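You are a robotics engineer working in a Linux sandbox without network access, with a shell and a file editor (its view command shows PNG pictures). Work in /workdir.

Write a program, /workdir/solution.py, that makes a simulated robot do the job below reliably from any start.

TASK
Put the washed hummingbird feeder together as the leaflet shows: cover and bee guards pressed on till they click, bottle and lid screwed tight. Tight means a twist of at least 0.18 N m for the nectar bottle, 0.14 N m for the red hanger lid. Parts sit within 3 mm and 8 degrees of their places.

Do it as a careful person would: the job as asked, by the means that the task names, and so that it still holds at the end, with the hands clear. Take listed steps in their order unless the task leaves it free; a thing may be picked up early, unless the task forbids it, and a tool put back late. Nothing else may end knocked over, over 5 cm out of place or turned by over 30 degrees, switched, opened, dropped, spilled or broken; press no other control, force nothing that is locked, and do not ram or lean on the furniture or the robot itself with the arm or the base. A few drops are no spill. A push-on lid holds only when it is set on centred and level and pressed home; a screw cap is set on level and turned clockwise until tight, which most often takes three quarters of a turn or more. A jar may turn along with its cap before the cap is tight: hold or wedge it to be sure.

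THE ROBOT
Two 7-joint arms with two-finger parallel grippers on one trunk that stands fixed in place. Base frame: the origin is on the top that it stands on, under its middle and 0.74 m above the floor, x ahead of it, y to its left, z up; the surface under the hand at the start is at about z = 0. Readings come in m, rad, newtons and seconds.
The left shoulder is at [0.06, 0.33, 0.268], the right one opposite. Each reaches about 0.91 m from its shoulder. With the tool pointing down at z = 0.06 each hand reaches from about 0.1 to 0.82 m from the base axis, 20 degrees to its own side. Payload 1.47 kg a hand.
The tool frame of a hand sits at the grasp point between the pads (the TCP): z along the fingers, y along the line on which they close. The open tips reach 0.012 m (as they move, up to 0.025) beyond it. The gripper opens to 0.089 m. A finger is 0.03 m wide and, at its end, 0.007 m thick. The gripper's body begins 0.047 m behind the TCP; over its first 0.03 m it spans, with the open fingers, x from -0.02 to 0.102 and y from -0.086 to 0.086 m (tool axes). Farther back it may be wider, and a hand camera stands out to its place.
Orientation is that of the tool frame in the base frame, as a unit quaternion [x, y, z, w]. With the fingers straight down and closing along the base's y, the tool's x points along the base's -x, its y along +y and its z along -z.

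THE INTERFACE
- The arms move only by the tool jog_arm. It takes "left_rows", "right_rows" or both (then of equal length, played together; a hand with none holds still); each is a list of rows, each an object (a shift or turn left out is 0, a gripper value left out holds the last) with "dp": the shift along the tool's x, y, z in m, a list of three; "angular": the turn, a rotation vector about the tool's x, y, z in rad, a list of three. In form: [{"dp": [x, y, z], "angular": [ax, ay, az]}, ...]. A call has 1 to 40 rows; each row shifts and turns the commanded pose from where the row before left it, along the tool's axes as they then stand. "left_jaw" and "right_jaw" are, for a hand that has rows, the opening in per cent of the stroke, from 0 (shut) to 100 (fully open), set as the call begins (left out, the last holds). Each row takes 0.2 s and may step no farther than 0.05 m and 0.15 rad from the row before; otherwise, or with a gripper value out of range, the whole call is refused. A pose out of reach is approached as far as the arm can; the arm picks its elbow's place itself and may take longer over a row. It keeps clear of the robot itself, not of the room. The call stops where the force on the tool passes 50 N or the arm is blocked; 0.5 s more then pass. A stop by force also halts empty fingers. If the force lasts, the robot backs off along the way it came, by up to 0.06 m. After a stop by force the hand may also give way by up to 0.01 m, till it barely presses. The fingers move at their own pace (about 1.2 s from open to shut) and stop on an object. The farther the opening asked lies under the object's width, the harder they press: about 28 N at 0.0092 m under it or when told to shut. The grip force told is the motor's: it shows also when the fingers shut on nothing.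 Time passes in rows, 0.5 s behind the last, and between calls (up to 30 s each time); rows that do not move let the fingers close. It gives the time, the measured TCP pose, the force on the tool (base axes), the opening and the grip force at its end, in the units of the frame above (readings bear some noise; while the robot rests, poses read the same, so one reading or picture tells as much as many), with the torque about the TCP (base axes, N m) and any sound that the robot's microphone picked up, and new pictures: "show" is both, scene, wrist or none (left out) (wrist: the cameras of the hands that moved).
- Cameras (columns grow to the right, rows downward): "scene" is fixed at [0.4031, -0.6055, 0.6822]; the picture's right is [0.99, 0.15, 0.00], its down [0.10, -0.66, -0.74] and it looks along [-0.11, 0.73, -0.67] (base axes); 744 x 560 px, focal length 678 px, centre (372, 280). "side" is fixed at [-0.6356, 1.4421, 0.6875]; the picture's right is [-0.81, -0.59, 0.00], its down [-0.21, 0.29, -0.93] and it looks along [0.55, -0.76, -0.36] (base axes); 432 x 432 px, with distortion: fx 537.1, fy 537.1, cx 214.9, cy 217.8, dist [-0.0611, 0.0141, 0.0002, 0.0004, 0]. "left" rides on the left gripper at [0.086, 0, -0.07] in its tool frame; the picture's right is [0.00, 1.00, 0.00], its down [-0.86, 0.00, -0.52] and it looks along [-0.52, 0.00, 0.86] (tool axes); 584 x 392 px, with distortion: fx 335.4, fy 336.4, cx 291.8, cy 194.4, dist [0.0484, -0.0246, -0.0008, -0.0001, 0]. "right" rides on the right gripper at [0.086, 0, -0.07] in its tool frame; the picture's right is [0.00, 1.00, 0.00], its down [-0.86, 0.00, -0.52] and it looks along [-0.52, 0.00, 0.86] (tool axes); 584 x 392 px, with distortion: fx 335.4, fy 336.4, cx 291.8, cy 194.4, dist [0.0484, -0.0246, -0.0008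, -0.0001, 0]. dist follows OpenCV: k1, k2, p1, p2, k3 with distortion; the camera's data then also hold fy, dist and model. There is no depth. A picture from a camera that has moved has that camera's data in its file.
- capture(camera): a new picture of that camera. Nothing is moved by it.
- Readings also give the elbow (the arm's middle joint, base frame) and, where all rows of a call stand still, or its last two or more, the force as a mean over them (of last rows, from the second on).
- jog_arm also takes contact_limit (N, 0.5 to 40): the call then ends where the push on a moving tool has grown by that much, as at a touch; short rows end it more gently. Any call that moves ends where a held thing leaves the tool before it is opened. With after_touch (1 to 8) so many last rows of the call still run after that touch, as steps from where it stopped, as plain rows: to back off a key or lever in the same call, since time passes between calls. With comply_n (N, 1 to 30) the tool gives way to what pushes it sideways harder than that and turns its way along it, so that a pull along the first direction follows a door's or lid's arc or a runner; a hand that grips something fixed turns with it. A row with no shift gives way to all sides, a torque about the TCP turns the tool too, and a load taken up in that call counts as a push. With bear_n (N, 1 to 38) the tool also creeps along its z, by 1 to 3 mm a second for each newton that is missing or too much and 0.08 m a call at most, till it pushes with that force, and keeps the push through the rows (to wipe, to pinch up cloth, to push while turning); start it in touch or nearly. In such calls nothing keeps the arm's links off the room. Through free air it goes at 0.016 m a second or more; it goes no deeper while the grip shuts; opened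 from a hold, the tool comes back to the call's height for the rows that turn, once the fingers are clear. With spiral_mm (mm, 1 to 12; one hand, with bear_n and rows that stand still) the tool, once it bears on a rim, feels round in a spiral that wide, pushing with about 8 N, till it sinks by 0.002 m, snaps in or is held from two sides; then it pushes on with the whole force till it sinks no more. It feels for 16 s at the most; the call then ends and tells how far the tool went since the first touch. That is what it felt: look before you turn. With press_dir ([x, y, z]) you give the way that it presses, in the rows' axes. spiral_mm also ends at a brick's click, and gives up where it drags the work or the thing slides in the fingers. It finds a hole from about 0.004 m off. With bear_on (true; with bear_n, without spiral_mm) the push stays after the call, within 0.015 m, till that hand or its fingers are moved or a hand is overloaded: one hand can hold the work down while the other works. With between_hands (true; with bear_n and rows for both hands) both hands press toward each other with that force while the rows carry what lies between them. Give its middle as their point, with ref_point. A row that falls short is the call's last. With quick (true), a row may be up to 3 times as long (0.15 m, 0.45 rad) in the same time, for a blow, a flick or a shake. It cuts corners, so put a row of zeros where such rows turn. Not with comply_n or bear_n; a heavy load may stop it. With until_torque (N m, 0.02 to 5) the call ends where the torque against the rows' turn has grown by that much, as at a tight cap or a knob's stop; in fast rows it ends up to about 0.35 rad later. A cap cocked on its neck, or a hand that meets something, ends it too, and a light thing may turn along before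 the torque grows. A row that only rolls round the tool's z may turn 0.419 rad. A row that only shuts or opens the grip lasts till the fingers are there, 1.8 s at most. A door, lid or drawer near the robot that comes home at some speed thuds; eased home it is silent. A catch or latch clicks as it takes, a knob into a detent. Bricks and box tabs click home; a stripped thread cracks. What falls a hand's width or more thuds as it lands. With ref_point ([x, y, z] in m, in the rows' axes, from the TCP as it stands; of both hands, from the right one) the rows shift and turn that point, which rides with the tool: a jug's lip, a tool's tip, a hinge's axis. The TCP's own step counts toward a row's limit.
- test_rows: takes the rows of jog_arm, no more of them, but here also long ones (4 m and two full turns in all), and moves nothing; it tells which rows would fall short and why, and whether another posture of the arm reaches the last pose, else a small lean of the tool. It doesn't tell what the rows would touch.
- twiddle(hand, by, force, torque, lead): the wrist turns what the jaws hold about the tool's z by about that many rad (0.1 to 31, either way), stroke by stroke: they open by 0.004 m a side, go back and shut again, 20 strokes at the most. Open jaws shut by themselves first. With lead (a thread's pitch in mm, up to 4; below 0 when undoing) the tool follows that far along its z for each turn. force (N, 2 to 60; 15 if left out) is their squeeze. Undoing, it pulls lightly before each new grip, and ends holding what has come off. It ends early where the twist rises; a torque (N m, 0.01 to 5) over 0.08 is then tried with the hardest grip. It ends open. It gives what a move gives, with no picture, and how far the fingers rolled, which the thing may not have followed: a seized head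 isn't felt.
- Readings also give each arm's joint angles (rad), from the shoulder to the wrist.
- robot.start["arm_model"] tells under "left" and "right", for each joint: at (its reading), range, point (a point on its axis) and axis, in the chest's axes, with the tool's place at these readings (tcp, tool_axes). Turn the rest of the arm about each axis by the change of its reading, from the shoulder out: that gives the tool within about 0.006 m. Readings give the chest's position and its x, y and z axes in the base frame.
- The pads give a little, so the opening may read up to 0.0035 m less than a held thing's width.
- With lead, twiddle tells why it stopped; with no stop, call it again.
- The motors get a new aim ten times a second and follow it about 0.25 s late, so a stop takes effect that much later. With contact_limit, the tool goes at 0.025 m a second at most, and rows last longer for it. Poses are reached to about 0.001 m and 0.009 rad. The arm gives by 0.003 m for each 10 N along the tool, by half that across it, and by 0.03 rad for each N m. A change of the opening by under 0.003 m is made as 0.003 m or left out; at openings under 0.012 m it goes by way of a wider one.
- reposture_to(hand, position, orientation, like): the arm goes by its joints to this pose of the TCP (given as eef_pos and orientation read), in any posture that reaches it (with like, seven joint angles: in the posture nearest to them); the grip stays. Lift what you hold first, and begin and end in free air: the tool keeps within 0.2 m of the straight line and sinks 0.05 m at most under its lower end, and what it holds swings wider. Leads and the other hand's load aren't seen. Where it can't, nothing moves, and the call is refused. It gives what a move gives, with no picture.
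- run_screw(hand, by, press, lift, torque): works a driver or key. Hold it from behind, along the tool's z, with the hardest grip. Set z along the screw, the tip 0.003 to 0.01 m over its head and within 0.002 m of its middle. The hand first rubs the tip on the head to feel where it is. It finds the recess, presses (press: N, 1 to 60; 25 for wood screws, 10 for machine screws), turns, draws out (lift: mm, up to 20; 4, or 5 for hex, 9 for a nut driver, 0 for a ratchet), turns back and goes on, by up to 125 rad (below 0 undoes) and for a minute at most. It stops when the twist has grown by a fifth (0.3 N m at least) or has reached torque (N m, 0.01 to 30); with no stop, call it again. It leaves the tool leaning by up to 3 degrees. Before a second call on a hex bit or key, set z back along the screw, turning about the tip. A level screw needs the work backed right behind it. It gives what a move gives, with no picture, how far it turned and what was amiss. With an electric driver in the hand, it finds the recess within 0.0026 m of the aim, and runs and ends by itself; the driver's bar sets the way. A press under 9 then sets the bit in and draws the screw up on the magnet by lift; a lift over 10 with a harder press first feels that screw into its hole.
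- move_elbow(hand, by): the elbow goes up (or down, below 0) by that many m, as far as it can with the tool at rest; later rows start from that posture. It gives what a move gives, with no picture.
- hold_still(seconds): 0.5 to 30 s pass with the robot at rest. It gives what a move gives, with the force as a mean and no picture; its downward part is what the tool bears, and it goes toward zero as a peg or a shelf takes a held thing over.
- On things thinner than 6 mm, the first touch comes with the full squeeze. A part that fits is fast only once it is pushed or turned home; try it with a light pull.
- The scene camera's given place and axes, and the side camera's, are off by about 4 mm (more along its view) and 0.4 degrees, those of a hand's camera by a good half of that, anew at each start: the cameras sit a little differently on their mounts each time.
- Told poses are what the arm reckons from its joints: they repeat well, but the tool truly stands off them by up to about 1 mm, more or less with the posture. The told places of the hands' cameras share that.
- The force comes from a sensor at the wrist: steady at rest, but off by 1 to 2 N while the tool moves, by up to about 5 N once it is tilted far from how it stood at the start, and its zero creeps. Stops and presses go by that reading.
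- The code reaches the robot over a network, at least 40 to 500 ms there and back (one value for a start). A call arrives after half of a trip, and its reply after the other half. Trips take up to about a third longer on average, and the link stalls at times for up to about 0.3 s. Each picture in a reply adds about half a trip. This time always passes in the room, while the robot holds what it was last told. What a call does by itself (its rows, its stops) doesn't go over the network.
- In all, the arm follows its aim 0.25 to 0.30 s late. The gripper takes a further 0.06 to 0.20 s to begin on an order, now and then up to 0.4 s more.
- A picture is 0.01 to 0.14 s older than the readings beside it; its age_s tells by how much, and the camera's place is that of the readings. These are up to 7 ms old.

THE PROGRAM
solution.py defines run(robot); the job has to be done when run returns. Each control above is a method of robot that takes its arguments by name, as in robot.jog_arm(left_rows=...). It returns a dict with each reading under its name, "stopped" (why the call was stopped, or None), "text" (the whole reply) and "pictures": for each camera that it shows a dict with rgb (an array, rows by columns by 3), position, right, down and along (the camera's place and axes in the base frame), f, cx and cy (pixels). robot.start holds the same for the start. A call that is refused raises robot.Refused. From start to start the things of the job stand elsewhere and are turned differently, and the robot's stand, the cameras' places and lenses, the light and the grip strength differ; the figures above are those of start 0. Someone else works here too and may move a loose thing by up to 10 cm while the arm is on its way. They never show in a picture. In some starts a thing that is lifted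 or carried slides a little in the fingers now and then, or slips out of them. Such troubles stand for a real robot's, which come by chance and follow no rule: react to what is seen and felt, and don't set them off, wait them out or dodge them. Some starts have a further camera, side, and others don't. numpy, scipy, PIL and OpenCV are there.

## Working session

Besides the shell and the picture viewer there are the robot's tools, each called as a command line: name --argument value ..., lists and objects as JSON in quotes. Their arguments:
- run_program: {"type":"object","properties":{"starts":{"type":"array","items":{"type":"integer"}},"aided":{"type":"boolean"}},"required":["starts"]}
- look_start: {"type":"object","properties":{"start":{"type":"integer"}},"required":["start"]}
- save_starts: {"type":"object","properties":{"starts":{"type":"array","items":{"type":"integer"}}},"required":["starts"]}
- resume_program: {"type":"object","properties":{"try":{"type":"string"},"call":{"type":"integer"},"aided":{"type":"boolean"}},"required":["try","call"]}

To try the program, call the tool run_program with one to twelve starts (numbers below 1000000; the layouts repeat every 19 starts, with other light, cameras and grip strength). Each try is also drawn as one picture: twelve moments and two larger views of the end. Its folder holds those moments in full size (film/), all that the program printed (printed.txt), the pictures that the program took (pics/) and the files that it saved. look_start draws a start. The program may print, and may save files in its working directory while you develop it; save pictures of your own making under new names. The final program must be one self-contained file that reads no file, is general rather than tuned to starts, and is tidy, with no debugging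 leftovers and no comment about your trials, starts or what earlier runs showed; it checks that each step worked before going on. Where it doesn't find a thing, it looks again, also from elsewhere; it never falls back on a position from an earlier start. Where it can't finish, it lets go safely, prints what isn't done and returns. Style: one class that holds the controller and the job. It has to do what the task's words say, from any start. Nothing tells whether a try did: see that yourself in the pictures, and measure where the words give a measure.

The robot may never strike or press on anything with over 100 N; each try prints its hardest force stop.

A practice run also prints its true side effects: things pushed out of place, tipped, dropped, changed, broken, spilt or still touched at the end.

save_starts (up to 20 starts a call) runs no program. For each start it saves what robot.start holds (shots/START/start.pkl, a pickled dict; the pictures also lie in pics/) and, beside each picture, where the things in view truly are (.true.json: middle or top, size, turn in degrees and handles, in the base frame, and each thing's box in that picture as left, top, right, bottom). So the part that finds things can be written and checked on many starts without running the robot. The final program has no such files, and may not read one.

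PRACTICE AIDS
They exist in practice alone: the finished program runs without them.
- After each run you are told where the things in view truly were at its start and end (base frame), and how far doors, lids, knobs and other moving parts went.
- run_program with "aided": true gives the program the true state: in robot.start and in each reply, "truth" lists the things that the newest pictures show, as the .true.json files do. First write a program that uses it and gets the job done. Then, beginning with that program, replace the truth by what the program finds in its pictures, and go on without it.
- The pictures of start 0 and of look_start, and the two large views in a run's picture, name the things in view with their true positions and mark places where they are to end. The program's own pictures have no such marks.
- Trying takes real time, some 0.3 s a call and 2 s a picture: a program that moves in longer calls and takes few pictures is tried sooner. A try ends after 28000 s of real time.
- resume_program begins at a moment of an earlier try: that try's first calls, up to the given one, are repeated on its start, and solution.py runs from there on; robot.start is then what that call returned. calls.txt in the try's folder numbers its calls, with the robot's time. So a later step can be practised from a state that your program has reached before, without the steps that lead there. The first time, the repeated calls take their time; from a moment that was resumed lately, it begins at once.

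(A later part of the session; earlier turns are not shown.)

```bash
cd /workdir && sed -n 1,2000p solution.py | sed -n 1,420p
```

```text
"""Puts the hummingbird feeder together as its leaflet shows.

Lengths are in metres, angles in radians. A pose is a pair (position, rotation
matrix). The origin of a part is the middle of its underside; that of the
bottle is the middle of its neck's mouth, with z along its axis.
"""
import re
from collections import Counter
from contextlib import suppress
from functools import lru_cache, partial
from itertools import count, islice, permutations, product
from types import SimpleNamespace

import cv2
import numpy as np
from scipy.ndimage import map_coordinates, maximum_filter
from scipy.spatial import Delaunay
from scipy.spatial.distance import cdist
from scipy.spatial.transform import Rotation

HANDS = ("left", "right")
UP = np.array([0.0, 0.0, 1.0])
STROKE = 0.0889
DEGREE = np.pi / 180
STROKE_TURN = 4.4


def other_hand(hand):
    return HANDS[hand == "left"]


def turn(vector):
    """The rotation matrix of a rotation vector."""
    return Rotation.from_rotvec(np.array(vector, float)).as_matrix()


def turn_between(first, second):
    """The rotation vector, in base axes, that takes one rotation to another."""
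    return Rotation.from_matrix(second @ first.T).as_rotvec()


def heading(yaw, tilt=0.0):
    """A tool with its camera toward yaw, pointing down or tilted toward yaw."""
    return turn(yaw * UP) @ np.diag([1.0, -1.0, -1.0]) @ turn([0, tilt, 0])


def level(angle):
    """The level unit vector at this azimuth."""
    return np.array([np.cos(angle), np.sin(angle), 0.0])


def azimuth(vector):
    return np.arctan2(vector[1], vector[0])


def wrapped(angle, period=2 * np.pi):
    return (angle + period / 2) % period - period / 2


def apart(first, second):
    """The distance of two points as seen from above."""
    return float(np.hypot(first[0] - second[0], first[1] - second[1]))


def placed(pose, points):
    return np.asarray(points) @ pose[1].T + pose[0]


def chained(first, second):
    return placed(first, second[0]), first[1] @ second[1]


def inverse(pose):
    return -pose[1].T @ pose[0], pose[1].T


def raised(pose, by, way=UP):
    return pose[0] + by * way, pose[1]


def stood_off(tool, by):
    """A tool pose raised and, as far as it is tilted, drawn back."""
    return tool[0] + by * UP - 0.03 * tool[1][:, 2] * [1, 1, 0], tool[1]


def is_close(first, second, distance, angle):
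    return (np.linalg.norm(first[0] - second[0]) < distance
            and np.linalg.norm(turn_between(first[1], second[1])) < angle)


def rings(*profile, about=(0, 0), points=48):
    """Points on level circles, each given as (radius, height) in millimetres."""
    angles = np.linspace(0, 2 * np.pi, points, endpoint=False)
    return 1e-3 * np.vstack([
        np.c_[about[0] + radius * np.cos(angles), about[1] + radius * np.sin(angles),
              np.full(points, height)]
        for radius, height in profile])


def grid(xs, ys, zs):
    return np.array(list(product(xs, ys, zs)), float)


def on_sheet(spots):
    """Spots of the leaflet's sheet, in millimetres, as points of the leaflet."""
    return 1e-3 * np.array(spots) @ np.array([(1, 0, 0), SHEET]) - [0, LEAFLET[1], 0]


def middle(pose, kind):
    return placed(pose, [0, 0, 0.065 if kind == "bottle" else 0.005])


@lru_cache(maxsize=None)
def bulk_points(kind):
    """Points on the edges of the cylinders that enclose a part."""
    return np.vstack([rings((1e3 * radius, 1e3 * low), (1e3 * radius, 1e3 * high), points=24)
                      for radius, low, high in BULK[kind]])


def tipped(yaw, tilt):
    """The rotation of a part that has tipped over, so that its underside faces toward yaw."""
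    return turn(yaw * UP) @ turn([0, -tilt, 0])


def resting(kind, spot, rotation):
    """The pose of a part that touches the table, turned so, with its middle over a spot."""
    position = spot - middle((0, rotation), kind)
    return np.r_[position[:2], -(bulk_points(kind) @ rotation[2]).min()], rotation


def settled(kind, pose):
    """The pose in which a part comes to rest when it is let go like this on the table."""
    axis = pose[1][:, 2]
    tilt = np.arccos(np.clip(axis[2], -1, 1))
    rest = min(RESTS.get(kind, (0,)), key=lambda rest: abs(rest * DEGREE - tilt)) * DEGREE
    return resting(kind, middle(pose, kind), turn((rest - tilt) * np.cross(UP, level(azimuth(axis)))) @ pose[1])


def is_toppled(kind, pose):
    return kind in RIGHTING and pose[1][2, 2] < 0.9


def grip_for(kind, pose, purpose):
    if kind == "seal" and purpose == "move" and is_toppled(kind, pose):
        return GRIPS["edge"]
    return GRIPS["hub" if kind == "flower" and pose[1][2, 2] < -0.9 else kind]


def tip_depth(gap):
    """How far the finger tips reach beyond the TCP; the fingers swing on links."""
    return np.sqrt(0.055 ** 2 - (gap / 2 - 0.009) ** 2) - 0.0297


# The hand camera's nominal place in the tool frame.
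MOUNT = (np.array([0.086, 0.0, -0.0704]), turn([0, -0.5434, 0]) @ turn(np.pi / 2 * UP))

# The edges of an open finger as its camera sees them, from the middle of the
# pad's lower edge: first end, second end, number of samples.
FINGER_EDGES = (
    ((0.015, 0.0025, -0.00115), (0.015, 0.0065, -0.00115), 6),
    ((0.015, 0.00797, -0.002), (0.015, 0.00797, -0.015), 10),
    ((0.012, 0.00095, 0.0), (-0.009, 0.00095, 0.0), 12),
    ((-0.015, 0.0006, -0.006), (-0.015, 0.0006, -0.028), 10))

# What each kind of part looks like: the mix of red, green and blue in which it outshines
# its ground, and what makes up its outline: convex solids, holes right through it, and rims
# with the side on which the part lies. Bores (radius, height, side) tell which way up it is.
RED, GREEN, YELLOW = (1, -1, 0), (-1, 1, 0), (0.3, 0.7, -1)
WHITE, BLACK, CLEAR, BLUISH = (0, 0.3, 0.7), (-1, 0, 0), (-0.7, 0, 1.1), (-1, 0, 1.1)
LOOKS = {
    "basin": dict(colour=CLEAR, contrast=4, solids=[rings((62, 0), (62, 3.5)), rings((56, 3.5), (56, 30))],
                  rims=[(rings((56, 30)), 1), (rings((53, 30)), -1)]),
    "rim": dict(colour=CLEAR, contrast=4, rims=[(rings((56, 30)), 1), (rings((53, 30)), -1)]),
    "perch": dict(colour=GREEN, solids=[rings((60.5, 0), (60.5, 13.7))],
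                  holes=[rings((57, 0)), rings((57, 13.7))],
                  rims=[(rings((85.2, 2.5)), 1), (rings((79.6, 2.5)), -1)]),
    "rail": dict(colour=GREEN, rims=[(rings((85.2, 6)), 1), (rings((79.6, 6)), -1)]),
    "cover": dict(colour=RED, solids=[rings((60.3, 0), (60.3, 11.7), (59, 13))]),
    "flower": dict(colour=WHITE, solids=[
        rings((9.3, 8.7), (9.3, 11), about=7.9 * level(k * 72 * DEGREE), points=24) for k in range(5)],
        bores=[(4.8, 11, 1), (4.3, 0, -1)]),
    "guard": dict(colour=YELLOW, solids=[rings((7.6, 0), (7.5, 9.5), (6.6, 11.5), (4, 14.3), points=24)],
                  bores=[(1.4, 14.3, 1), (4.3, 0.5, -1)]),
    "seal": dict(colour=BLACK, contrast=4.5, solids=[rings((15.5, 0), (15.5, 6))],
                 holes=[rings((10, 0)), rings((10, 6))]),
    "bottle": dict(colour=BLUISH, contrast=3, solids=[
        rings((15.5, 0), (15.5, 19)), rings((15.5, 19), (28, 35), (28, 102)), rings((25, 102), (25, 112))]),
    "lid": dict(colour=RED, solids=[rings((29.1, 0), (29.1, 12), (28, 15), (8, 20))]),
}

# The perch's band and rail, cut into convex pieces.
PERCH_PIECES = [rings(*product(radii, heights), points=24).reshape(4, 24, 3)[:, [k - 1, k]].reshape(-1, 3)
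                for radii, heights in (((57, 61), (0, 14)), ((79.5, 86), (-1, 5))) for k in range(24)]

# How each kind stands out on a map of the table: the radii between which it shows its
# colour and between which the table does, its height there, and the least excess.
# Larger kinds come first.
BLOBS = dict(
    cover=((0.022, 0.055), (0.068, 0.082), 0.013, 0.6), lid=((0, 0.025), (0.038, 0.052), 0.015, 0.7),
    perch=((0.056, 0.062), (0.03, 0.05), 0.008, 0.22), basin=((0, 0.055), (0.068, 0.085), 0.015, 0.14),
    bottle=((0, 0.026), (0.06, 0.075), 0.028, 0.25), flower=((0.005, 0.014), (0.022, 0.032), 0.01, 0.45),
    guard=((0, 0.006), (0.014, 0.022), 0.008, 0.35), seal=((0.01, 0.015), (0.02, 0.027), 0.004, 0.6))

# How many there are of each kind, and the cylinders that enclose one: radius,
# lower end, upper end.
COUNT = dict(basin=1, perch=1, cover=1, flower=4, guard=4, seal=1, bottle=1, lid=1)
BULK = dict(basin=[(0.062, 0, 0.004), (0.056, 0, 0.030)], perch=[(0.086, 0, 0.005), (0.061, 0, 0.014)],
            cover=[(0.0605, 0, 0.013), (0.045, 0, 0.031)], flower=[(0.017, 0.0085, 0.011), (0.008, 0, 0.011)],
            guard=[(0.0076, 0, 0.0105), (0.005, 0, 0.0145)], seal=[(0.0155, 0, 0.006)],
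            bottle=[(0.028, 0.022, 0.112), (0.0155, 0, 0.022)],
            lid=[(0.0295, 0, 0.015), (0.012, 0, 0.028), (0.001, 0, 0.037)])

# The tilts at which parts can rest on the table, the usual one first, and the turn
# that brings a toppled one to the next better of them; both in degrees.
RESTS = dict(flower=(0, 180), guard=(0, 180, 90, 140), seal=(0, 90), bottle=(90,), lid=(0, 143, 90))
RIGHTING = dict(flower=95, guard=66, seal=75, lid=90)

# How each kind is gripped: the height of the finger tips over its underside, the
# opening on the way to it, the opening asked for, the opening that then results,
# and how far over the grip the hand stays on its way there and back. A flower that
# lies on its face is gripped by its hub; a seal on its edge may be moved by its faces.
GRIPS = {kind: SimpleNamespace(tips=tips, open=wide, shut=shut, width=width, over=over)
         for kind, (tips, wide, shut, width, over) in dict(
             basin=(0.015, 0.022, 0, 0.0053, 0.09), perch=(0.007, 0.02, 0, 0.0053, 0.1),
             cover=(0.015, 0.052, 0, 0.04, 0.07), flower=(0.002, 0.046, 0.026, 0.0304, 0.06),
             hub=(0.0037, 0.046, 0, 0.016, 0.06), edge=(0.008, 0.045, 0, 0.005, 0.06),
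             guard=(0.0015, 0.03, 0, 0.015, 0.06), seal=(0.0015, 0.045, 0, 0.0155, 0.06),
             bottle=(0, 0.08, 0, 0.056, 0.08), lid=(0.002, 0.08, 0, 0.0586, 0.07)).items()}

# The grip on the cover's socket, above the flowers, and how far the feeder is tipped by it.
SOCKET = SimpleNamespace(tips=0.0457, open=0.05, width=0.04)
TIPPING = 54 * DEGREE

# How each kind is fitted. Its heights on the feeder: from where the feeder is looked
# at, where it may first touch, where the hand stops with it (give or take the play),
# and where it is when home. Then the opening that lets it go.
SEATS = {kind: SimpleNamespace(over=over, entry=entry, stop=stop, play=play, home=home, open=wide)
         for kind, (over, entry, stop, play, home, wide) in dict(
             perch=(0.065, 0.03, 0.0205, 0.0045, 0.0035, 0.014), cover=(0.09, 0.03, 0.023, 0.003, 0.022, 0.052),
             flower=(0.088, 0.053, 0.034, 0.003, 0.034, 0.039), guard=(0.088, 0.053, 0.0466, 0.002, 0.0454, 0.024),
             seal=(0.086, 0.0505, 0.048, 0.003, 0.035, 0.036), bottle=(0.072, 0.0515, 0.0473, 0.002, 0.04, 0.08),
             lid=(0.187, 0.152, 0.1474, 0.002, 0.141, 0.08)).items()}

# The cover's ports are to line up with the perch's spokes. It is set on this
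# much ahead of them, since tightening the bottle drags it round a little.
COVER_LEAD = 5 * DEGREE

# The pushes, in rising order, under which a part is to click home.
PRESSES = dict(cover=(30, 38), guard=(18, 24, 30))

# How a part is screwed. The TCP's heights: for the strokes, where the palm meets the
# part once that is home, and for the tightening. Then the push that holds the feeder
# to the table meanwhile, and the twists that are reached.
SCREWS = dict(bottle=SimpleNamespace(stroke=0.14, palm=0.1055, firm=0.1055, push=34, twists=(0.36, 0.46)),
              lid=SimpleNamespace(stroke=0.1708, palm=0.1315, firm=0.165, push=16, twists=(0.2, 0.26)))

# Balls (x, y, z, radius) that enclose a finger, from the middle of its pad's lower
# edge, the rest of the hand, from the TCP, and the pole between the arms.
FINGER = np.vstack([
    np.c_[grid((-0.0115, -0.004, 0.004, 0.0115), (0.0035,), (-0.003, -0.009, -0.015)), [0.0045] * 12],
    np.c_[grid((-0.008, 0.008), (0.007,), (-0.026, -0.038)), [0.01] * 4],
    [(0, 0.016, -0.055, 0.018), (0, 0.02, -0.072, 0.022)]])
HAND = np.vstack([
    np.c_[grid((0,), (-0.02, 0.02), (-0.073,)), [0.028] * 2],
    np.c_[grid((0,), (-0.022, 0.022), (-0.1, -0.13)), [0.042] * 4],
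    [(0, 0, -0.165, 0.05), (0, 0, -0.205, 0.052), (-0.053, 0, -0.11, 0.032),
     (0.088, 0, -0.076, 0.026), (0.064, 0, -0.098, 0.018)]])
POLE = np.vstack([
    [(0, 0, 0.02, 0.055), (0, 0, 0.07, 0.055), (0.04, 0, 0.09, 0.035), (-0.06, 0, 0.1, 0.045)],
    np.linspace((0, 0, 0.12, 0.03), (-0.16, 0, 0.8, 0.03), 18)])

# The middles of the tops of the cover's four ports.
PORTS = rings((41, 31), points=4)

# The leaflet: half its width and depth, its height, and the way its sheet rises
# from its foot; then red and blank spots on the sheet (across, up; millimetres).
LEAFLET = np.array([0.21, 0.0965, 0.265])
SHEET = np.array([0, np.cos(62 * DEGREE), np.sin(62 * DEGREE)])
RED_SPOTS = ((50, 233), (150, 218), (-150, 130), (-75, 115), (-25, 113), (50, 120), (150, 120),
             (150, 157), (-101, 84), (-101, 35), (101, 48))
BLANK_SPOTS = ((-175, 30), (-175, 75), (-35, 30), (-35, 75), (30, 30), (175, 30), (175, 75),
               (10, 150), (100, 150), (175, 285))

# The work place on the table, as a map.
MAP_CORNER, MAP_SIZE = np.array([-0.15, -0.8]), np.array([1.2, 1.6])


class Setback(Exception):
    """A step did not work; it may be tried again."""


class FeederJob:
    """The controller of both arms and the assembly that they do."""

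    TRIES = 12

    def __init__(self, robot):
        self.robot = robot
        self.readings = dict(robot.start)
        self.chains = {hand: self.read_chain(hand) for hand in HANDS}
        self.stand = np.vstack([POLE] + [self.column_balls(hand) for hand in HANDS])
        self.mounts = {hand: MOUNT for hand in HANDS}
        self.held = {hand: None for hand in HANDS}
        self.calibrations = {hand: [] for hand in HANDS}
        self.barred = {hand: [] for hand in HANDS}
        self.aims = {}
        self.grips_tried = []
        self.parts = []
        self.tabletop = []
        self.numbers = count()
        self.missed = {}
        self.leaflet = self.wall = None
        self.clicked = False
        pictures = robot.start["pictures"]
        self.first_views = {name: self.view(pictures[name], name if name in HANDS else None)
                            for name in ("side", "scene", *HANDS) if name in pictures}

    # ---------------------------------------------------------------- readings

    def call(self, control, **arguments):
        """Run one control of the robot, keep what it reads and hears, and watch what the hands hold."""
        reply = getattr(self.robot, control)(**arguments)
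        self.readings.update(reply)
        for sounds in re.findall(r"^heard:.*", reply["text"], re.MULTILINE):
            for sound in re.findall("snap|click|pop", sounds):
                self.clicked = sound != "pop"
        for hand, part in self.held.items():
            if part and self.gap(hand) < part.grip.width - min(0.0035, 0.6 * part.grip.width):
                self.forget(part)
                raise Setback(f"the {part.kind} slipped out of the {hand} hand")
        return reply

    def tool(self, hand):
        return (np.array(self.readings[hand + "_eef_pos"], float),
                Rotation.from_quat(self.readings[hand + "_orientation"]).as_matrix())

    def joints(self, hand):
        return np.array(self.readings[hand + "_joint angles"], float)

    def gap(self, hand):
        return float(np.clip(self.readings[hand + "_finger_gap"], 0, STROKE))

    def load(self, hand):
        """The weight that a resting tool bears, but for the sensor's zero."""
        return -self.readings[hand + "_contact_force"][2]

    # -------------------------------------------------------------- kinematics

    def read_chain(self, hand):
        """An arm's joints and tool in the base frame, as they stand at the start."""
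        model = self.readings["arm_model"][hand]
        chest = np.array(self.readings["chest position"]), np.array(self.readings["chest axes"]).T
        axes = np.array(model["axis"]) @ chest[1].T
        axes /= np.linalg.norm(axes, axis=1, keepdims=True)
        rotation = Rotation.from_matrix(chest[1] @ np.array(model["tool_axes"]).T).as_matrix()
        return SimpleNamespace(
            angles=np.array(model["at"]), limits=np.array(model["range"]), axes=axes,
            points=placed(chest, model["point"]), crosses=[np.cross(np.eye(3), axis) for axis in axes],
            tool=(placed(chest, model["tcp"]), rotation))

    def shoulder(self, hand):
        return self.chains[hand].points[0]

    def forward(self, hand, joints):
        """The tool's pose, and a point and the axis of each joint, at these angles."""
        chain = self.chains[hand]
        shift, rotation, points, axes = np.zeros(3), np.eye(3), [], []
        for point, axis, cross, angle in zip(chain.points, chain.axes, chain.crosses, joints - chain.angles):
            points.append(rotation @ point + shift)
            axes.append(rotation @ axis)
            rotation = rotation @ (np.eye(3) + np.sin(angle) * cross + (1 - np.cos(angle)) * cross @ cross)
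            shift = points[-1] - rotation @ point
        return chained((shift, rotation), chain.tool), np.array(points), np.array(axes)

    def solve(self, hand, pose, swivel=0.0, near=None):
        """Joint angles for a pose, elbow up and well inside their ranges, or None."""
        chain = self.chains[hand]
        if near is None:
            out = azimuth(pose[0] - 0.2 * pose[1][:, 2] - self.shoulder(hand))
            joints = np.array([out * np.sign(chain.axes[0, 2]) - 0.8 * swivel, 0, swivel, 1.8, 0, 1.2, 0])
            (_, rotation), _, axes = self.forward(hand, joints)
            joints[6] = azimuth(rotation.T @ pose[1][:, 0]) * np.sign(axes[6] @ rotation[:, 2])
        else:
            joints = np.array(near)
        free = [0, 1, 3, 4, 5, 6]
        for _ in range(40):
            (position, rotation), points, axes = self.forward(hand, joints)
            error = np.r_[pose[0] - position, 0.3 * turn_between(rotation, pose[1])]
            if np.linalg.norm(error) < 3e-4:
                joints[6] = wrapped(joints[6])
                room = np.minimum(joints - chain.limits[:, 0], chain.limits[:, 1] - joints)
                return joints if room.min() > 0.12 and joints[1] > -1.3 and joints[3] > 0.5 else None
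            slopes = np.r_[np.cross(axes, position - points).T, 0.3 * axes.T][:, free]
            step = np.linalg.solve(slopes.T @ slopes + 1e-4 * np.eye(6), slopes.T @ error)
            joints[free] += step / max(1, np.abs(step).max() / 0.4)
        return None

    # --------------------------------------------------------------- clearance

    @staticmethod
    def hand_balls(tool, gap):
        finger = FINGER + [0, gap / 2, tip_depth(gap), 0]
        balls = np.r_[finger, finger * [1, -1, 1, 1], HAND]
        return np.c_[placed(tool, balls[:, :3]), balls[:, 3]]

    @staticmethod
    def part_balls(kind, pose):
        points = bulk_points(kind)
        return np.c_[placed(pose, points), np.zeros(len(points))]

    def column_balls(self, hand):
        return np.linspace([*self.shoulder(hand)[:2], 0.005, 0.064], [*self.shoulder(hand), 0.054], 10)

    def arm_balls(self, hand, joints):
        """The tool's pose at these angles, and balls round the links that move."""
        tool, points, axes = self.forward(hand, joints)
        shoulder, upper, elbow, wrist = points[1:5]
        bulges = 0.062 * np.sign(axes[0, 2]) * axes
        fore = wrist + axes[4] * (axes[4] @ (elbow - wrist))
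        middle, lower = (shoulder + upper) / 2, (fore + wrist) / 2
```

```bash
cd /workdir && awk '$1>=440 && $1<=640' runs/053_start705/calls.txt | awk '{printf "%s:%s:%s  ", $1,$2,substr($4,1,4)} NR%8==0{print ""}'; echo; ls runs/053_start705/pics | sed -n 330,480p | tr '\n' ' '
```

```text
440:921.3:repo  441:922.8:jog_  442:923.2:capt  443:925.6:repo  444:927.4:repo  445:928.8:jog_  446:929.3:capt  447:931.3:repo  
448:932.7:jog_  449:933.2:capt  450:936.4:repo  451:938.5:repo  452:940.7:jog_  453:941.2:capt  454:943.8:repo  455:945.9:repo  
456:948.6:repo  457:951.5:repo  458:953.4:repo  459:955.6:jog_  460:956.2:capt  461:959.2:repo  462:960.6:jog_  463:961.0:capt  
464:963.2:repo  465:964.6:jog_  466:965.1:capt  467:968.1:repo  468:970.2:repo  469:971.6:jog_  470:972.0:capt  471:975.7:repo  
472:978.1:repo  473:979.5:jog_  474:980.0:capt  475:982.3:repo  476:984.1:repo  477:985.9:repo  478:987.3:jog_  479:987.9:capt  
480:990.2:repo  481:992.1:repo  482:993.5:jog_  483:994.0:capt  484:996.5:repo  485:998.4:repo  486:1000.4:repo  487:1002.3:repo  
488:1004.2:repo  489:1006.3:repo  490:1007.7:jog_  491:1008.2:capt  492:1010.8:repo  493:1012.9:repo  494:1015.0:repo  495:1016.5:jog_  
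496:1017.0:capt  497:1019.6:repo  498:1021.7:repo  499:1023.7:repo  500:1025.8:repo  501:1027.8:repo  502:1029.2:jog_  503:1029.8:capt  
504:1032.3:repo  505:1034.2:repo  506:1035.7:jog_  507:1036.2:capt  508:1039.9:repo  509:1042.1:jog_  510:1042.6:capt  511:1044.5:repo  
512:1046.2:repo  513:1047.6:jog_  514:1048.2:capt  515:1050.3:repo  516:1052.8:repo  517:1055.1:jog_  518:1055.6:capt  519:1057.6:repo  
520:1059.1:repo  521:1060.5:jog_  522:1061.0:capt  523:1063.6:repo  524:1066.4:repo  525:1068.4:repo  526:1070.7:jog_  527:1071.2:capt  
528:1073.6:repo  529:1075.7:repo  530:1077.2:jog_  531:1077.7:capt  532:1079.5:repo  533:1080.9:jog_  534:1081.4:capt  535:1083.7:repo  
536:1085.4:repo  537:1086.8:jog_  538:1087.3:capt  539:1089.4:repo  540:1091.7:repo  541:1093.7:repo  542:1096.3:repo  543:1098.5:jog_  
544:1099.0:capt  545:1102.2:repo  546:1104.4:jog_  547:1105.0:capt  548:1108.1:repo  549:1111.0:repo  550:1112.4:jog_  551:1113.0:capt  
552:1116.3:repo  553:1118.4:repo  554:1120.8:repo  555:1122.2:jog_  556:1122.7:capt  557:1124.8:repo  558:1126.2:jog_  559:1126.7:capt  
560:1128.8:repo  561:1130.8:repo  562:1132.2:jog_  563:1132.7:capt  564:1135.8:repo  565:1137.9:repo  566:1139.4:jog_  567:1139.9:capt  
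568:1142.2:repo  569:1144.1:repo  570:1146.7:repo  571:1149.7:repo  572:1151.9:jog_  573:1152.4:capt  574:1154.1:jog_  575:1154.6:capt  
576:1157.4:repo  577:1159.8:repo  578:1162.0:jog_  579:1162.5:capt  580:1165.1:repo  581:1166.5:jog_  582:1167.1:capt  583:1169.5:repo  
584:1171.4:repo  585:1173.4:repo  586:1175.2:repo  587:1176.6:jog_  588:1177.3:capt  589:1179.2:repo  590:1180.7:jog_  591:1181.2:capt  
592:1183.0:jog_  593:1183.5:capt  594:1185.8:repo  595:1188.5:repo  596:1190.8:jog_  597:1191.3:capt  598:1193.4:repo  599:1195.1:repo  
600:1196.6:jog_  601:1197.1:capt  602:1199.1:repo  603:1200.7:repo  604:1202.1:jog_  605:1202.6:capt  606:1204.9:repo  607:1206.5:jog_  
608:1208.0:jog_  609:1210.2:jog_  610:1214.6:jog_  611:1216.8:jog_  612:1219.4:jog_  613:1222.2:jog_  614:1225.0:jog_  615:1227.5:jog_  
616:1229.3:jog_  617:1230.9:jog_  618:1233.1:jog_  619:1234.3:jog_  620:1235.7:jog_  621:1236.3:capt  622:1239.0:repo  623:1240.4:jog_  
624:1241.0:capt  625:1243.0:repo  626:1244.5:jog_  627:1245.0:capt  628:1247.5:repo  629:1249.0:jog_  630:1249.5:capt  631:1251.6:repo  
632:1253.3:repo  633:1254.7:jog_  634:1255.3:capt  635:1258.0:repo  636:1260.3:jog_  637:1260.8:capt  638:1263.2:repo  639:1264.7:jog_  
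640:1265.2:capt  
1255_right.png 1256_scene.json 1256_scene.png 1258_right.json 1258_right.png 1259_scene.json 1259_scene.png 125_left.json 125_left.png 1262_left.json 1262_left.png 1263_scene.json 1263_scene.png 1264_right.json 1264_right.png 1265_scene.json 1265_scene.png 1270_right.json 1270_right.png 1271_scene.json 1271_scene.png 1274_right.json 1274_right.png 1275_scene.json 1275_scene.png 1278_right.json 1278_right.png 1279_scene.json 1279_scene.png 127_left.json 127_left.png 1281_right.json 1281_right.png 1282_scene.json 1282_scene.png 1285_right.json 1285_right.png 1286_scene.json 1286_scene.png 1288_right.json 1288_right.png 1289_scene.json 1289_scene.png 1292_right.json 1292_right.png 1293_scene.json 1293_scene.png 1295_right.json 1295_right.png 1296_scene.json 1296_scene.png 1297_scene.json 1297_scene.png 129_left.json 129_left.png 1300_right.json 1300_right.png 1301_scene.json 1301_scene.png 1303_right.json 1303_right.png 1304_scene.json 1304_scene.png 1307_right.json 1307_right.png 1308_scene.json 1308_scene.png 1311_right.json 1311_right.png 1312_scene.json 1312_scene.png 1315_right.json 1315_right.png 1316_scene.json 1316_scene.png 1318_left.json 1318_left.png 1319_scene.json 1319_scene.png 1324_right.json 1324_right.png 1325_scene.json 1325_scene.png 1328_right.json 1328_right.png 1329_scene.json 1329_scene.png 1331_left.json 1331_left.png 1332_scene.json 1332_scene.png 1335_left.json 1335_left.png 1336_scene.json 1336_scene.png 1337_right.json 1337_right.png 1338_scene.json 1338_scene.png 1340_right.json 1340_right.png 1341_scene.json 1341_scene.png 1345_right.json 1345_right.png 1346_scene.json 1346_scene.png 1349_left.json 1349_left.png 134_left.json 134_left.png 1350_scene.json 1350_scene.png 1354_left.json 1354_left.png 1355_scene.json 1355_scene.png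 1358_right.json 1358_right.png 1359_scene.json 1359_scene.png 1365_right.json 1365_right.png 1366_scene.json 1366_scene.png 1369_left.json 1369_left.png 136_left.json 136_left.png 1370_scene.json 1370_scene.png 1373_right.json 1373_right.png 1374_scene.json 1374_scene.png 1377_left.json 1377_left.png 1378_scene.json 1378_scene.png 1380_right.json 1380_right.png 1381_scene.json 1381_scene.png 1384_right.json 1384_right.png 1385_scene.json 1385_scene.png 1389_left.json 1389_left.png 1390_scene.json 1390_scene.png 
```

```bash
cd /workdir && sed -n 420,900p solution.py
```

```text
        middle, lower = (shoulder + upper) / 2, (fore + wrist) / 2
        centres = [shoulder + bulges[1], (shoulder + middle) / 2 + bulges[1], middle, upper,
                   elbow - bulges[3], fore - bulges[3] / 2, (fore + lower) / 2, lower,
                   (lower + wrist) / 2 - bulges[5], wrist - bulges[5], wrist, points[6] - 0.1 * tool[1][:, 2]]
        return tool, np.c_[centres, np.full(len(centres), 0.062)]

    def robot_balls(self, hand, joints=None):
        """Balls round an arm, its hand and what that holds."""
        tool, arm = self.arm_balls(hand, self.joints(hand) if joints is None else joints)
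        part = self.held[hand]
        load = [self.part_balls(part.kind, chained(tool, part.in_hand))] if part else []
        return np.vstack([arm, self.hand_balls(tool, self.gap(hand)), *load])

    @staticmethod
    def between(first, second):
        """The least distance between two sets of balls."""
        return float((cdist(first[:, :3], second[:, :3]) - first[:, 3:] - second[:, 3]).min())

    def from_leaflet(self, points):
        """How far points are from the leaflet and from the wall that it stands against."""
        if self.leaflet is None:
            return np.full(len(points), np.inf)
        local = placed(inverse(self.leaflet), points)
        front = (local + [0, LEAFLET[1], 0]) @ np.cross([1, 0, 0], SHEET)
        side = np.abs(local[:, 0]) - LEAFLET[0]
        profile = np.maximum(front, local[:, 2] - LEAFLET[2])
        sheet = np.hypot(np.maximum(side, 0), np.maximum(profile, 0)) + np.minimum(np.maximum(side, profile), 0)
        return np.minimum(sheet - 0.008, self.wall[1] - points @ self.wall[0])

    def note_leaflet(self, pose):
        """Enter the leaflet, and the wall: that is behind it, and behind the arms as they stand."""
        toward = level(azimuth(pose[1][:, 1]) - wrapped(azimuth(pose[1][:, 1]), np.pi / 2))
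        rear = placed(pose, grid((-1, 1), (1,), (0,)) * LEAFLET) @ toward
        arms = np.vstack([self.robot_balls(hand) for hand in HANDS])
        self.leaflet, self.wall = pose, (toward, max(*rear, *(arms[:, :3] @ toward + arms[:, 3])))

    def from_parts(self, points, skip=()):
        """How far points are from the parts that no hand holds."""
        distances = np.full(len(points), np.inf)
        for part in self.parts:
            if part not in skip and part not in self.held.values():
                local = (points - part.pose[0]) @ part.pose[1]
                reach = np.hypot(local[:, 0], local[:, 1])
                for radius, low, high in BULK[part.kind]:
                    beside, beyond = reach - radius, np.maximum(low - local[:, 2], local[:, 2] - high)
                    outside = np.hypot(np.maximum(beside, 0), np.maximum(beyond, 0))
                    distances = np.minimum(distances, outside + np.minimum(np.maximum(beside, beyond), 0))
        return distances

    def room(self, balls, skip=()):
        """How much room balls have from the parts, the leaflet, the wall, the robot's stand
        and, but for the small ones of the finger tips, the table."""
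        table = np.where(balls[:, 3] > 0.015, balls[:, 2], np.inf)
        things = np.min([self.from_parts(balls[:, :3], skip), self.from_leaflet(balls[:, :3]), table], axis=0)
        return min((things - balls[:, 3]).min(), self.between(balls, self.stand))

    def arm_room(self, arm):
        """How much room the links have; those at the shoulder sit on the stand."""
        return min(self.room(arm[3:]), (self.from_leaflet(arm[:3, :3]) - arm[:3, 3]).min())

    def leeway(self, hand, joints, balls):
        """How much room an arm has from itself and, as it were, from the postures that it could not reach."""
        barred = [0.1 * np.abs(joints - other)[:6].max() - 0.01 for other in self.barred[hand]]
        return min([self.between(balls[:3], balls[8:]), *barred])

    def passage(self, hand, joints):
        """How much room an arm has in this posture, from the table and from itself too."""
        balls = self.robot_balls(hand, joints)
        return min(self.arm_room(balls), (balls[:, 2] - balls[:, 3]).min(), self.leeway(hand, joints, balls))

    # ------------------------------------------------------------------ motion

    def aim(self, hand):
        """The pose from which a tool's next rows count: the one last asked for, while that is known."""
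        return self.aims.get(hand) or self.tool(hand)

    def jog(self, hand, pose=None, gap=None, step=0.03, swing=0.12, still=0, **options):
        """Move a tool straight to a pose, step by step; tell why it stopped, or None."""
        position, rotation = start = self.aim(hand)
        rows = []
        if pose is not None:
            shift, twist = pose[0] - position, rotation.T @ turn_between(rotation, pose[1])
            number = int(max(np.linalg.norm(shift) / step, np.linalg.norm(twist) / swing)) + 1
            rows = [dict(dp=((rotation @ turn(twist * k / number)).T @ shift / number).tolist(),
                         angular=(twist / number).tolist()) for k in range(number)]
        rows += [dict(dp=[0, 0, 0])] * max(still, not rows)
        if gap is not None:
            options[hand + "_jaw"] = float(np.clip(100 * gap / STROKE, 0, 100))
        known = self.aims.pop(hand, None)
        for first in range(0, len(rows), 40):
            reply = self.call("jog_arm", **{hand + "_rows": rows[first:first + 40]}, **options)
            if reply["stopped"]:
                return reply["stopped"]
        if known and "bear_n" not in options and np.linalg.norm((pose or start)[0] - self.tool(hand)[0]) < 0.005:
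            self.aims[hand] = pose or start
        return None

    def look(self, hand, pose=None, **options):
        """Move to a pose, if one is given, come to rest and take a picture."""
        self.jog(hand, pose, still=3, show="wrist", **options)
        return self.view(self.readings["pictures"][hand], hand)

    def swing(self, hand, joints):
        """Go by the joints to these angles, in shorter hops if need be; tell whether the arm got there."""
        position, rotation = pose = self.forward(hand, joints)[0]
        self.aims.pop(hand, None)
        try:
            reply = self.call("reposture_to", hand=hand, position=position.tolist(), like=joints.tolist(),
                              orientation=Rotation.from_matrix(rotation).as_quat().tolist())
        except self.robot.Refused:
            if np.abs(joints - self.joints(hand)).max() > 0.25:
                return self.swing(hand, (self.joints(hand) + joints) / 2) and self.swing(hand, joints)
            self.jog(hand, pose, step=0.015)
            return is_close(self.tool(hand), pose, 0.015, 0.15)
        if reply["stopped"]:
            raise Setback(f"the {hand} arm was stopped on its way")
        self.aims[hand] = pose
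        return True

    def align(self, hand, pose):
        """Close in on a pose from above till the tool stands right over it."""
        for above in (0.004, 0.002, 0):
            self.jog(hand, raised(pose, above), step=0.015, still=2)
            if apart(self.tool(hand)[0], pose[0]) < 0.0007:
                break
            self.aims.pop(hand, None)

    def lift(self, hand, by, **options):
        return self.jog(hand, raised(self.aim(hand), by), **options)

    def lower(self, hand, by, touch):
        """Go straight down, gently, till the tool touches with this force."""
        return self.lift(hand, -by, step=0.002, contact_limit=touch)

    # ------------------------------------------------------------------ travel

    def postures(self, hand, poses):
        """Joint angles, one set for each pose, in which the arm is clear of the room; or None."""
        if any(np.linalg.norm(placed(pose, [0, 0, -0.247]) - self.shoulder(hand)) > 0.71 for pose in poses):
            return None
        now = self.joints(hand)
        stay = [(0, now)] * bool(np.linalg.norm(poses[0][0] - self.tool(hand)[0]) < 0.12 and abs(now[2]) < 1.6)
        for swivel, near in stay + [(swivel, None) for swivel in (0, 0.5, -0.5, 1.0, -1.0, 1.5, -1.5)]:
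            found = []
            for pose in poses:
                joints = self.solve(hand, pose, swivel, found[-1] if found else near)
                if joints is None or abs(joints[5]) < 0.3 or (found and np.abs(joints - found[-1]).max() > 1.2):
                    break
                tool, arm = self.arm_balls(hand, joints)
                own = np.r_[arm, self.hand_balls(tool, STROKE)]
                if min(self.arm_room(arm), self.leeway(hand, joints, own)) < 0.012:
                    break
                found.append(joints)
            else:
                return found
        return None

    @staticmethod
    def sweep(first, second):
        """Postures close together along the way by the joints from one posture to another."""
        length = np.abs(second - first) @ [0.7, 0.7, 0.5, 0.6, 0.25, 0.3, 0.12]
        return np.linspace(first, second, int(length / 0.025) + 2)

    def detours(self, hand, joints):
        """Postures above this one or drawn back from it."""
        position, rotation = self.forward(hand, joints)[0]
        out = azimuth(position - self.shoulder(hand))
        found = [self.solve(hand, (position + by * UP, rotation), near=joints) for by in (0.05, 0.12, 0.25)]
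        for reach, height in ((0.45, 0.2), (0.3, 0.2), (0.45, 0.38), (0.36, 0.5)):
            back = self.solve(hand, (self.shoulder(hand) * [1, 1, 0] + reach * level(out) + height * UP, heading(out)))
            found.append(None if back is None else np.r_[back[:6], joints[6]])
        return [joints for joints in found if joints is not None]

    def route(self, hand, goal, avoid=None):
        """Postures through which an arm reaches a goal without touching anything, or None."""
        def room(joints):
            spare = self.passage(hand, joints)
            return spare if avoid is None else min(spare, self.between(self.robot_balls(hand, joints), avoid))

        @lru_cache(maxsize=None)
        def passable(first, second):
            way = self.sweep(stops[first], stops[second])
            ends = [room(way[0]) if first == 0 else np.inf, room(way[-1]) if second == 1 else np.inf]
            steps = np.arange(len(way))
            needed = np.minimum(ends[0] + 0.002 * (steps - 1), ends[1] + 0.002 * (steps[::-1] - 1)).clip(max=0.02)
            return all(room(way[index]) >= needed[index] for index in np.argsort(np.abs(steps - len(way) / 2) % 4))

        stops = [self.joints(hand), goal]
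        if passable(0, 1):
            return [goal]
        stops += self.detours(hand, stops[0]) + self.detours(hand, goal)
        ways = [(0, *between, 1) for length in (1, 2) for between in permutations(range(2, len(stops)), length)]
        ways.sort(key=lambda way: sum(np.linalg.norm(stops[a] - stops[b]) + 0.2 for a, b in zip(way, way[1:])))
        for way in ways:
            if all(passable(*leg) for leg in zip(way, way[1:])):
                return [stops[index] for index in way[1:]]
        return None

    def follow(self, hand, route):
        """Go through postures in hops short enough for the arm to keep to the checked way."""
        for goal in route:
            start = self.joints(hand)
            hops = int(np.abs(goal - start)[:6].max() / 1.0) + 1
            for joints in np.linspace(start, goal, hops + 1)[1:]:
                if not self.swing(hand, joints):
                    self.barred[hand] += [joints, goal]
                    raise Setback(f"the {hand} arm finds no way")

    def parking(self, hand, balls):
        """The route, empty if none is needed, that takes an arm well clear of these balls; or None."""
        def clear(joints):
            own = self.robot_balls(hand, joints)
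            return min(self.between(own[3:], balls), 1.7 * self.between(own[:3], balls))

        now, outward, options = self.joints(hand), np.sign(self.shoulder(hand)[1]), []
        if clear(now) > 0.05:
            return []
        for angle, (reach, height) in product(range(-30, 121, 30), ((0.33, 0.3), (0.33, 0.5), (0.55, 0.45))):
            out = outward * angle * DEGREE
            spot = self.shoulder(hand) * [1, 1, 0] + reach * level(out) + height * UP
            for joints in self.postures(hand, [(spot, heading(out))]) or ():
                joints = np.r_[joints[:6], now[6] / 2]
                if self.passage(hand, joints) > 0.025 and clear(joints) > 0.02:
                    options.append((100 * max(0.09 - clear(joints), 0) + abs(angle - 55) / 50 + height, joints))
        other = self.robot_balls(other_hand(hand))
        routes = (self.route(hand, joints, other) for _, joints in sorted(options, key=lambda option: option[0])[:5])
        return next(filter(None, routes), None)

    def plans(self, options, gap, skip=(), margin=0.001):
        """Those of these (cost, hand, tool poses) that are free and in reach, the cheapest first."""
        ranked = []
        for cost, hand, poses in options:
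            hands = [self.hand_balls(pose, gap) for pose in poses]
            room = min(min(self.room(balls, skip), self.between(balls[-len(HAND):], self.stand) - 0.015)
                       for balls in hands)
            twist = np.linalg.norm(turn_between(self.tool(hand)[1], poses[0][1]))
            if room > margin:
                ranked.append((cost + 0.1 * twist + 60 * max(0.012 - room, 0) + 300 * max(-room, 0), hand, poses))
        for _, hand, poses in sorted(ranked, key=lambda option: option[0]):
            postures = self.postures(hand, poses)
            if postures:
                yield SimpleNamespace(hand=hand, poses=poses, postures=postures)

    def choose(self, plans):
        """The first of these plans for which both arms find their ways, or None."""
        for plan in islice(plans, 20):
            hand, now = plan.hand, self.joints(plan.hand)
            plan.route = [] if np.abs(plan.postures[0] - now).max() < 0.15 else self.route(hand, plan.postures[0])
            if plan.route is None:
                continue
            stops = [now, *plan.route, *plan.postures]
            way = [joints for leg in zip(stops, stops[1:]) for joints in self.sweep(*leg)[::-2]]
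            plan.parking = self.parking(other_hand(hand), np.vstack([self.robot_balls(hand, joints) for joints in way]))
            if plan.parking is not None:
                return plan
            # If the other arm cannot make way, there may be a way round it.
            other = self.robot_balls(other_hand(hand))
            if all(self.between(self.robot_balls(hand, joints), other) > 0.03 for joints in plan.postures):
                plan.parking, plan.route = [], self.route(hand, plan.postures[0], other)
                if plan.route:
                    return plan
        return None

    def travel(self, plan):
        """Bring an arm to the first posture of a plan, once the other one is out of its way."""
        self.follow(other_hand(plan.hand), plan.parking)
        self.follow(plan.hand, plan.route)

    # ----------------------------------------------------------------- cameras

    def view(self, picture, hand=None):
        """A picture with its camera's pose, and a mask of what the own fingers hide."""
        axes = np.array([picture["right"], picture["down"], picture["along"]], float).T
        view = SimpleNamespace(
            rgb=np.asarray(picture["rgb"], np.float32), hand=hand,
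            camera=(np.array(picture["position"], float), Rotation.from_matrix(axes).as_matrix()),
            focal=np.array([picture["f"], picture.get("fy", picture["f"])]),
            centre=np.array([picture["cx"], picture["cy"]]),
            lens=np.array(picture.get("dist", np.zeros(5)), float))
        view.hidden = np.zeros(view.rgb.shape[:2], np.uint8)
        if hand:
            view.tool = self.tool(hand)[0], view.camera[1] @ MOUNT[1].T
            view.gap = self.gap(hand)
            view.camera = chained(view.tool, self.mounts[hand])
            for side in (1, -1):
                pad = np.array([0, view.gap / 2, tip_depth(view.gap)])
                for box in (grid((-0.016, 0.016), (0, 0.009), (0, -0.06)),
                            grid((-0.016, 0.016), (0, 0.016), (-0.015, -0.06)),
                            np.r_[grid((-0.02, 0.02), (0, 0.02), (-0.03,)), grid((-0.02, 0.02), (0, 0.05), (-0.06,))]):
                    self.hide(view, placed(view.tool, (box + pad) * [1, side, 1]))
        return view

    def hide(self, view, points):
        """Mask the part of a picture that a convex solid covers."""
        pixels = self.project(view, points)
        pixels = pixels[np.isfinite(pixels).all(axis=1)]
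        if len(pixels) > 2:
            corners = cv2.convexHull(np.round(pixels).astype(np.int32))
            cv2.fillConvexPoly(view.hidden, corners, 1)
            cv2.polylines(view.hidden, [corners], True, 1, 5)

    def without(self, view, parts):
        """A picture with these parts masked as well."""
        bare = SimpleNamespace(**{**vars(view), "hidden": view.hidden.copy()})
        for part in parts:
            self.hide(bare, placed(part.pose, bulk_points(part.kind)))
        return bare

    @staticmethod
    def project(view, points):
        """The pixels of points; not a number for points behind the camera."""
        x, y, z = np.moveaxis((np.asarray(points) - view.camera[0]) @ view.camera[1], -1, 0)
        z = np.where(z > 0.01, z, np.nan)
        x, y = x / z, y / z
        square = np.minimum(x * x + y * y, 1.5)
        k1, k2, p1, p2, k3 = view.lens
        stretch = 1 + square * (k1 + square * (k2 + square * k3))
        return view.centre + view.focal * np.stack([
            x * stretch + 2 * p1 * x * y + p2 * (square + 2 * x * x),
            y * stretch + 2 * p2 * x * y + p1 * (square + 2 * y * y)], axis=-1)

    @staticmethod
    def unproject(view, pixels, height):
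        """Where the rays through pixels meet the level plane at this height."""
        matrix = np.r_[np.c_[np.diag(view.focal), view.centre], [UP]]
        flat = cv2.undistortPoints(np.array(pixels, float).reshape(-1, 1, 2), matrix, view.lens)[:, 0]
        rays = np.c_[flat, np.ones(len(flat))] @ view.camera[1].T
        return view.camera[0] + rays * ((height - view.camera[0][2]) / rays[:, 2])[:, None]

    @staticmethod
    def sample(image, pixels):
        pixels = np.nan_to_num(pixels, nan=-9.0)
        return map_coordinates(image, [pixels[..., 1], pixels[..., 0]], order=1, mode="nearest")

    def shows(self, view, pixels):
        """Which pixels lie in the picture and are not masked."""
        pixels = np.nan_to_num(pixels, nan=-9.0)
        inside = ((pixels > 3) & (pixels < np.array(view.hidden.shape[::-1]) - 4)).all(axis=-1)
        return inside & (self.sample(view.hidden, pixels) == 0)

    # ---------------------------------------------------------------- outlines

    def contour(self, view, points):
        """Points along the outline of a convex solid, their outward normals in the
        picture, and a function that tells how far outside it any pixels lie."""
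        pixels = self.project(view, points)
        if not np.isfinite(pixels).all():
            return np.zeros((0, 3)), np.zeros((0, 2)), lambda others: np.full(len(others), np.inf)
        first = cv2.convexHull(pixels.astype(np.float32), returnPoints=False)[:, 0]
        second = np.roll(first, -1)
        sides = pixels[second] - pixels[first]
        lengths = np.linalg.norm(sides, axis=1) + 1e-9
        normals = sides[:, ::-1] * [1, -1] / lengths[:, None]
        normals *= np.sign(np.sum(normals * (pixels[first] - pixels.mean(axis=0)), axis=1))[:, None]
        ends = np.cumsum(lengths)
        along = np.linspace(0, ends[-1], int(np.clip(ends[-1] / 3, 20, 160)), endpoint=False)
        side = np.searchsorted(ends, along)
        share = ((ends[side] - along) / lengths[side])[:, None]
        offsets = np.sum(normals * pixels[first], axis=1)
        return (points[first[side]] * share + points[second[side]] * (1 - share), normals[side],
                lambda others: (others @ normals.T - offsets).max(axis=1))

    def outline(self, view, kind, pose):
        """The points where a part borders on its ground, and normals that leave the part."""
        looks, found = LOOKS[kind], []
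        for name, sign in (("solids", 1), ("holes", -1)):
            contours = [self.contour(view, placed(pose, points)) for points in looks.get(name, ())]
            for own in contours:
                pixels = self.project(view, own[0])
                bare = np.ones(len(pixels), bool)
                for other in contours:
                    if other is not own:
                        bare &= sign * other[2](pixels) > -0.1
                found.append((own[0][bare], sign * own[1][bare]))
        for points, sign in looks.get("rims", ()):
            own = self.contour(view, placed(pose, points))
            found.append((own[0], sign * own[1]))
        points, normals = (np.vstack(column) for column in zip(*found))
        return points, normals

    def edges(self, image, pixels, normals, reach):
        """How far along each normal the image falls most steeply, and how steeply."""
        steps = np.arange(-reach - 1.5, reach + 1.6, 0.5)
        line = pixels[:, None] + steps[:, None] * normals[:, None]
        across = normals[:, None, ::-1] * [0.8, -0.8]
        profile = sum(self.sample(image, line + k * across) for k in (-1, 0, 1)) / 3
        fall = np.maximum(profile[:, :-3] + profile[:, 1:-2] - profile[:, 2:-1] - profile[:, 3:], 0) / 2
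        steps = steps[1:-2] + 0.25
        best = np.argmax((fall * np.exp(-0.5 * (steps / reach) ** 2))[:, 1:-1], axis=1) + 1
        before, peak, after = (fall[np.arange(len(pixels)), best + k] for k in (-1, 0, 1))
        between = np.clip(0.5 * (before - after) / np.minimum(before - 2 * peak + after, -1e-6), -1, 1)
        return steps[best] + 0.5 * between, peak

    def match(self, view, image, outline, pose, spread, reach, contrast=6.0, grain=1.0):
        """Shift and turn a pose till its outline lies on the edges of the image.

        spread tells how far it may be off along and about the base axes, reach how
        far the edges may lie, in grains of so many pixels. The result holds the
        pose, the share of the outline that is in sight and the share of that which
        lies on an edge.
        """
        spread, moved = np.array(spread, float), np.zeros(6)
        result = SimpleNamespace(pose=pose, seen=0.0, quality=0.0, contrast=0.0)
        for radius in (reach, max(reach * 0.6, 2), max(reach * 0.3, 2), 2, 1.5):
            points, normals = outline(pose)
            pixels = self.project(view, points)
            shown = self.shows(view, pixels)
            if shown.sum() < 8:
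                return result
            points, normals, pixels = points[shown], normals[shown], pixels[shown]
            offsets, strength = self.edges(image, pixels, grain * normals, radius)
            motions = [*np.eye(3), *(np.cross(axis, points - pose[0]) for axis in np.eye(3))]
            slopes = np.array([np.sum((self.project(view, points + 1e-4 * motion) - pixels) * normals, axis=1)
                               for motion in motions]).T * 1e4 * spread / grain
            step = np.zeros(6)
            for width in np.geomspace(radius, max(0.4, radius / 5), 6):
                weights = np.clip(strength / (2 * contrast), 0, 1) ** 2 / (1 + ((offsets - slopes @ step) / width) ** 2)
                weighted = slopes.T * weights
                step = np.linalg.solve(weighted @ slopes + 2 * np.eye(6), weighted @ offsets - 2 * moved)
            moved += step
            pose = pose[0] + (step * spread)[:3], turn((step * spread)[3:]) @ pose[1]
        good = (np.abs(offsets - slopes @ step) < 1.0) & (strength > contrast)
        return SimpleNamespace(pose=pose, seen=shown.mean(), quality=good.mean(), contrast=np.median(strength))

    def fit(self, view, kind, pose, within=0.004, spread=None):
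        """Match a part of this kind that lies within some distance of a pose."""
        if spread is None:
            spread = [0.02, 0.02, 0, 0, 0, 0.5 if kind == "flower" or abs(pose[1][2, 2]) < 0.99 else 0]
        scale = view.focal[0] / np.linalg.norm(middle(pose, kind) - view.camera[0])
        grain = max(1.0, 0.0005 * scale)
        return self.match(view, view.rgb @ np.float32(LOOKS[kind]["colour"]), lambda at: self.outline(view, kind, at),
                          pose, spread, max(2.5, within * scale / grain), LOOKS[kind].get("contrast", 6), grain)

    def darkness(self, view, kind, pose):
        """How much darker than its rim the bore is that a part in this pose shows; 0 if it shows none."""
        toward = (view.camera[0] - pose[0]) @ pose[1][:, 2] / np.linalg.norm(view.camera[0] - pose[0])
        for radius, height, side in LOOKS[kind].get("bores", ()):
            if side * toward > 0.3:
                points = placed(pose, rings((0.55 * radius, height), (radius + 1.7, height), points=12))
                bore, rim = np.split(self.sample(view.rgb[..., 1], self.project(view, points)) + 1, 2)
                return max(1 - np.percentile(bore, 70) / np.percentile(rim, 20), -0.2)
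        return 0.0

    def calibrate(self, view):
        """The camera's true place on its hand as the open fingers show it, and the match's quality."""
        bare = SimpleNamespace(**{**vars(view), "hidden": 0 * view.hidden, "camera": MOUNT})
        pad = np.array([0, view.gap / 2, tip_depth(view.gap)])
        sides = [(side, (np.linspace(*edge) + pad) * [1, side, 1]) for side in (1, -1) for edge in FINGER_EDGES]

        def outline(pose):
            normals = []
            for side, points in sides:
                pixels = self.project(bare, placed(pose, np.r_[points, [(pad + [0, 0.004, -0.01]) * [1, side, 1]]]))
                normal = (pixels[-2] - pixels[0])[::-1] * [1, -1]
                normal *= np.sign(normal @ (pixels[0] - pixels[-1])) / np.linalg.norm(normal)
                normals += [normal] * len(points)
            return placed(pose, np.vstack([points for _, points in sides])), np.array(normals)

        black = -16 * np.sqrt(view.rgb.mean(axis=2))
        found = max((self.match(bare, black, outline, (shift, np.eye(3)), [0.01] * 3 + [0.008] * 3, 14)
                     for shift in grid((-0.003, 0.003), (-0.003, 0.003), (0,))), key=lambda match: match.quality)
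        return chained(inverse(found.pose), MOUNT), found.quality

    def port_marks(self, view, pose, tops=PORTS):
        """Correct the cover's pose by the dark holes in its ports; None if too few show."""
        scale = view.focal[0] / np.linalg.norm(placed(pose, tops).mean(axis=0) - view.camera[0])
        red = view.rgb[..., 0]
        disc = cv2.getStructuringElement(cv2.MORPH_ELLIPSE, (int(0.004 * scale) | 1,) * 2)
        pits = cv2.morphologyEx(red, cv2.MORPH_BLACKHAT, disc)
        smooth = cv2.GaussianBlur(pits, (0, 0), 0.0007 * scale) * (1 - view.hidden)
        trials = [(pose[0] + shift, pose[1] @ turn(angle * UP))
                  for angle in np.arange(-45, 45, 1.0) * DEGREE
                  for shift in grid((-0.001, 0, 0.001), (-0.001, 0, 0.001), (0,))]
        pixels = self.project(view, np.array([placed(trial, tops) for trial in trials]))
        pose = trials[int(np.argmax((np.sqrt(self.sample(smooth, pixels)) * self.shows(view, pixels)).sum(axis=1)))]
        size = int(0.0022 * scale) + 1
        window = np.stack(np.meshgrid(*[np.arange(-size, size + 0.1, 0.5)] * 2), axis=-1).reshape(-1, 2)
        marks = {}
        for index, top in enumerate(placed(pose, tops)):
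            pixel = self.project(view, top)
            if not self.shows(view, pixel + window).all():
```

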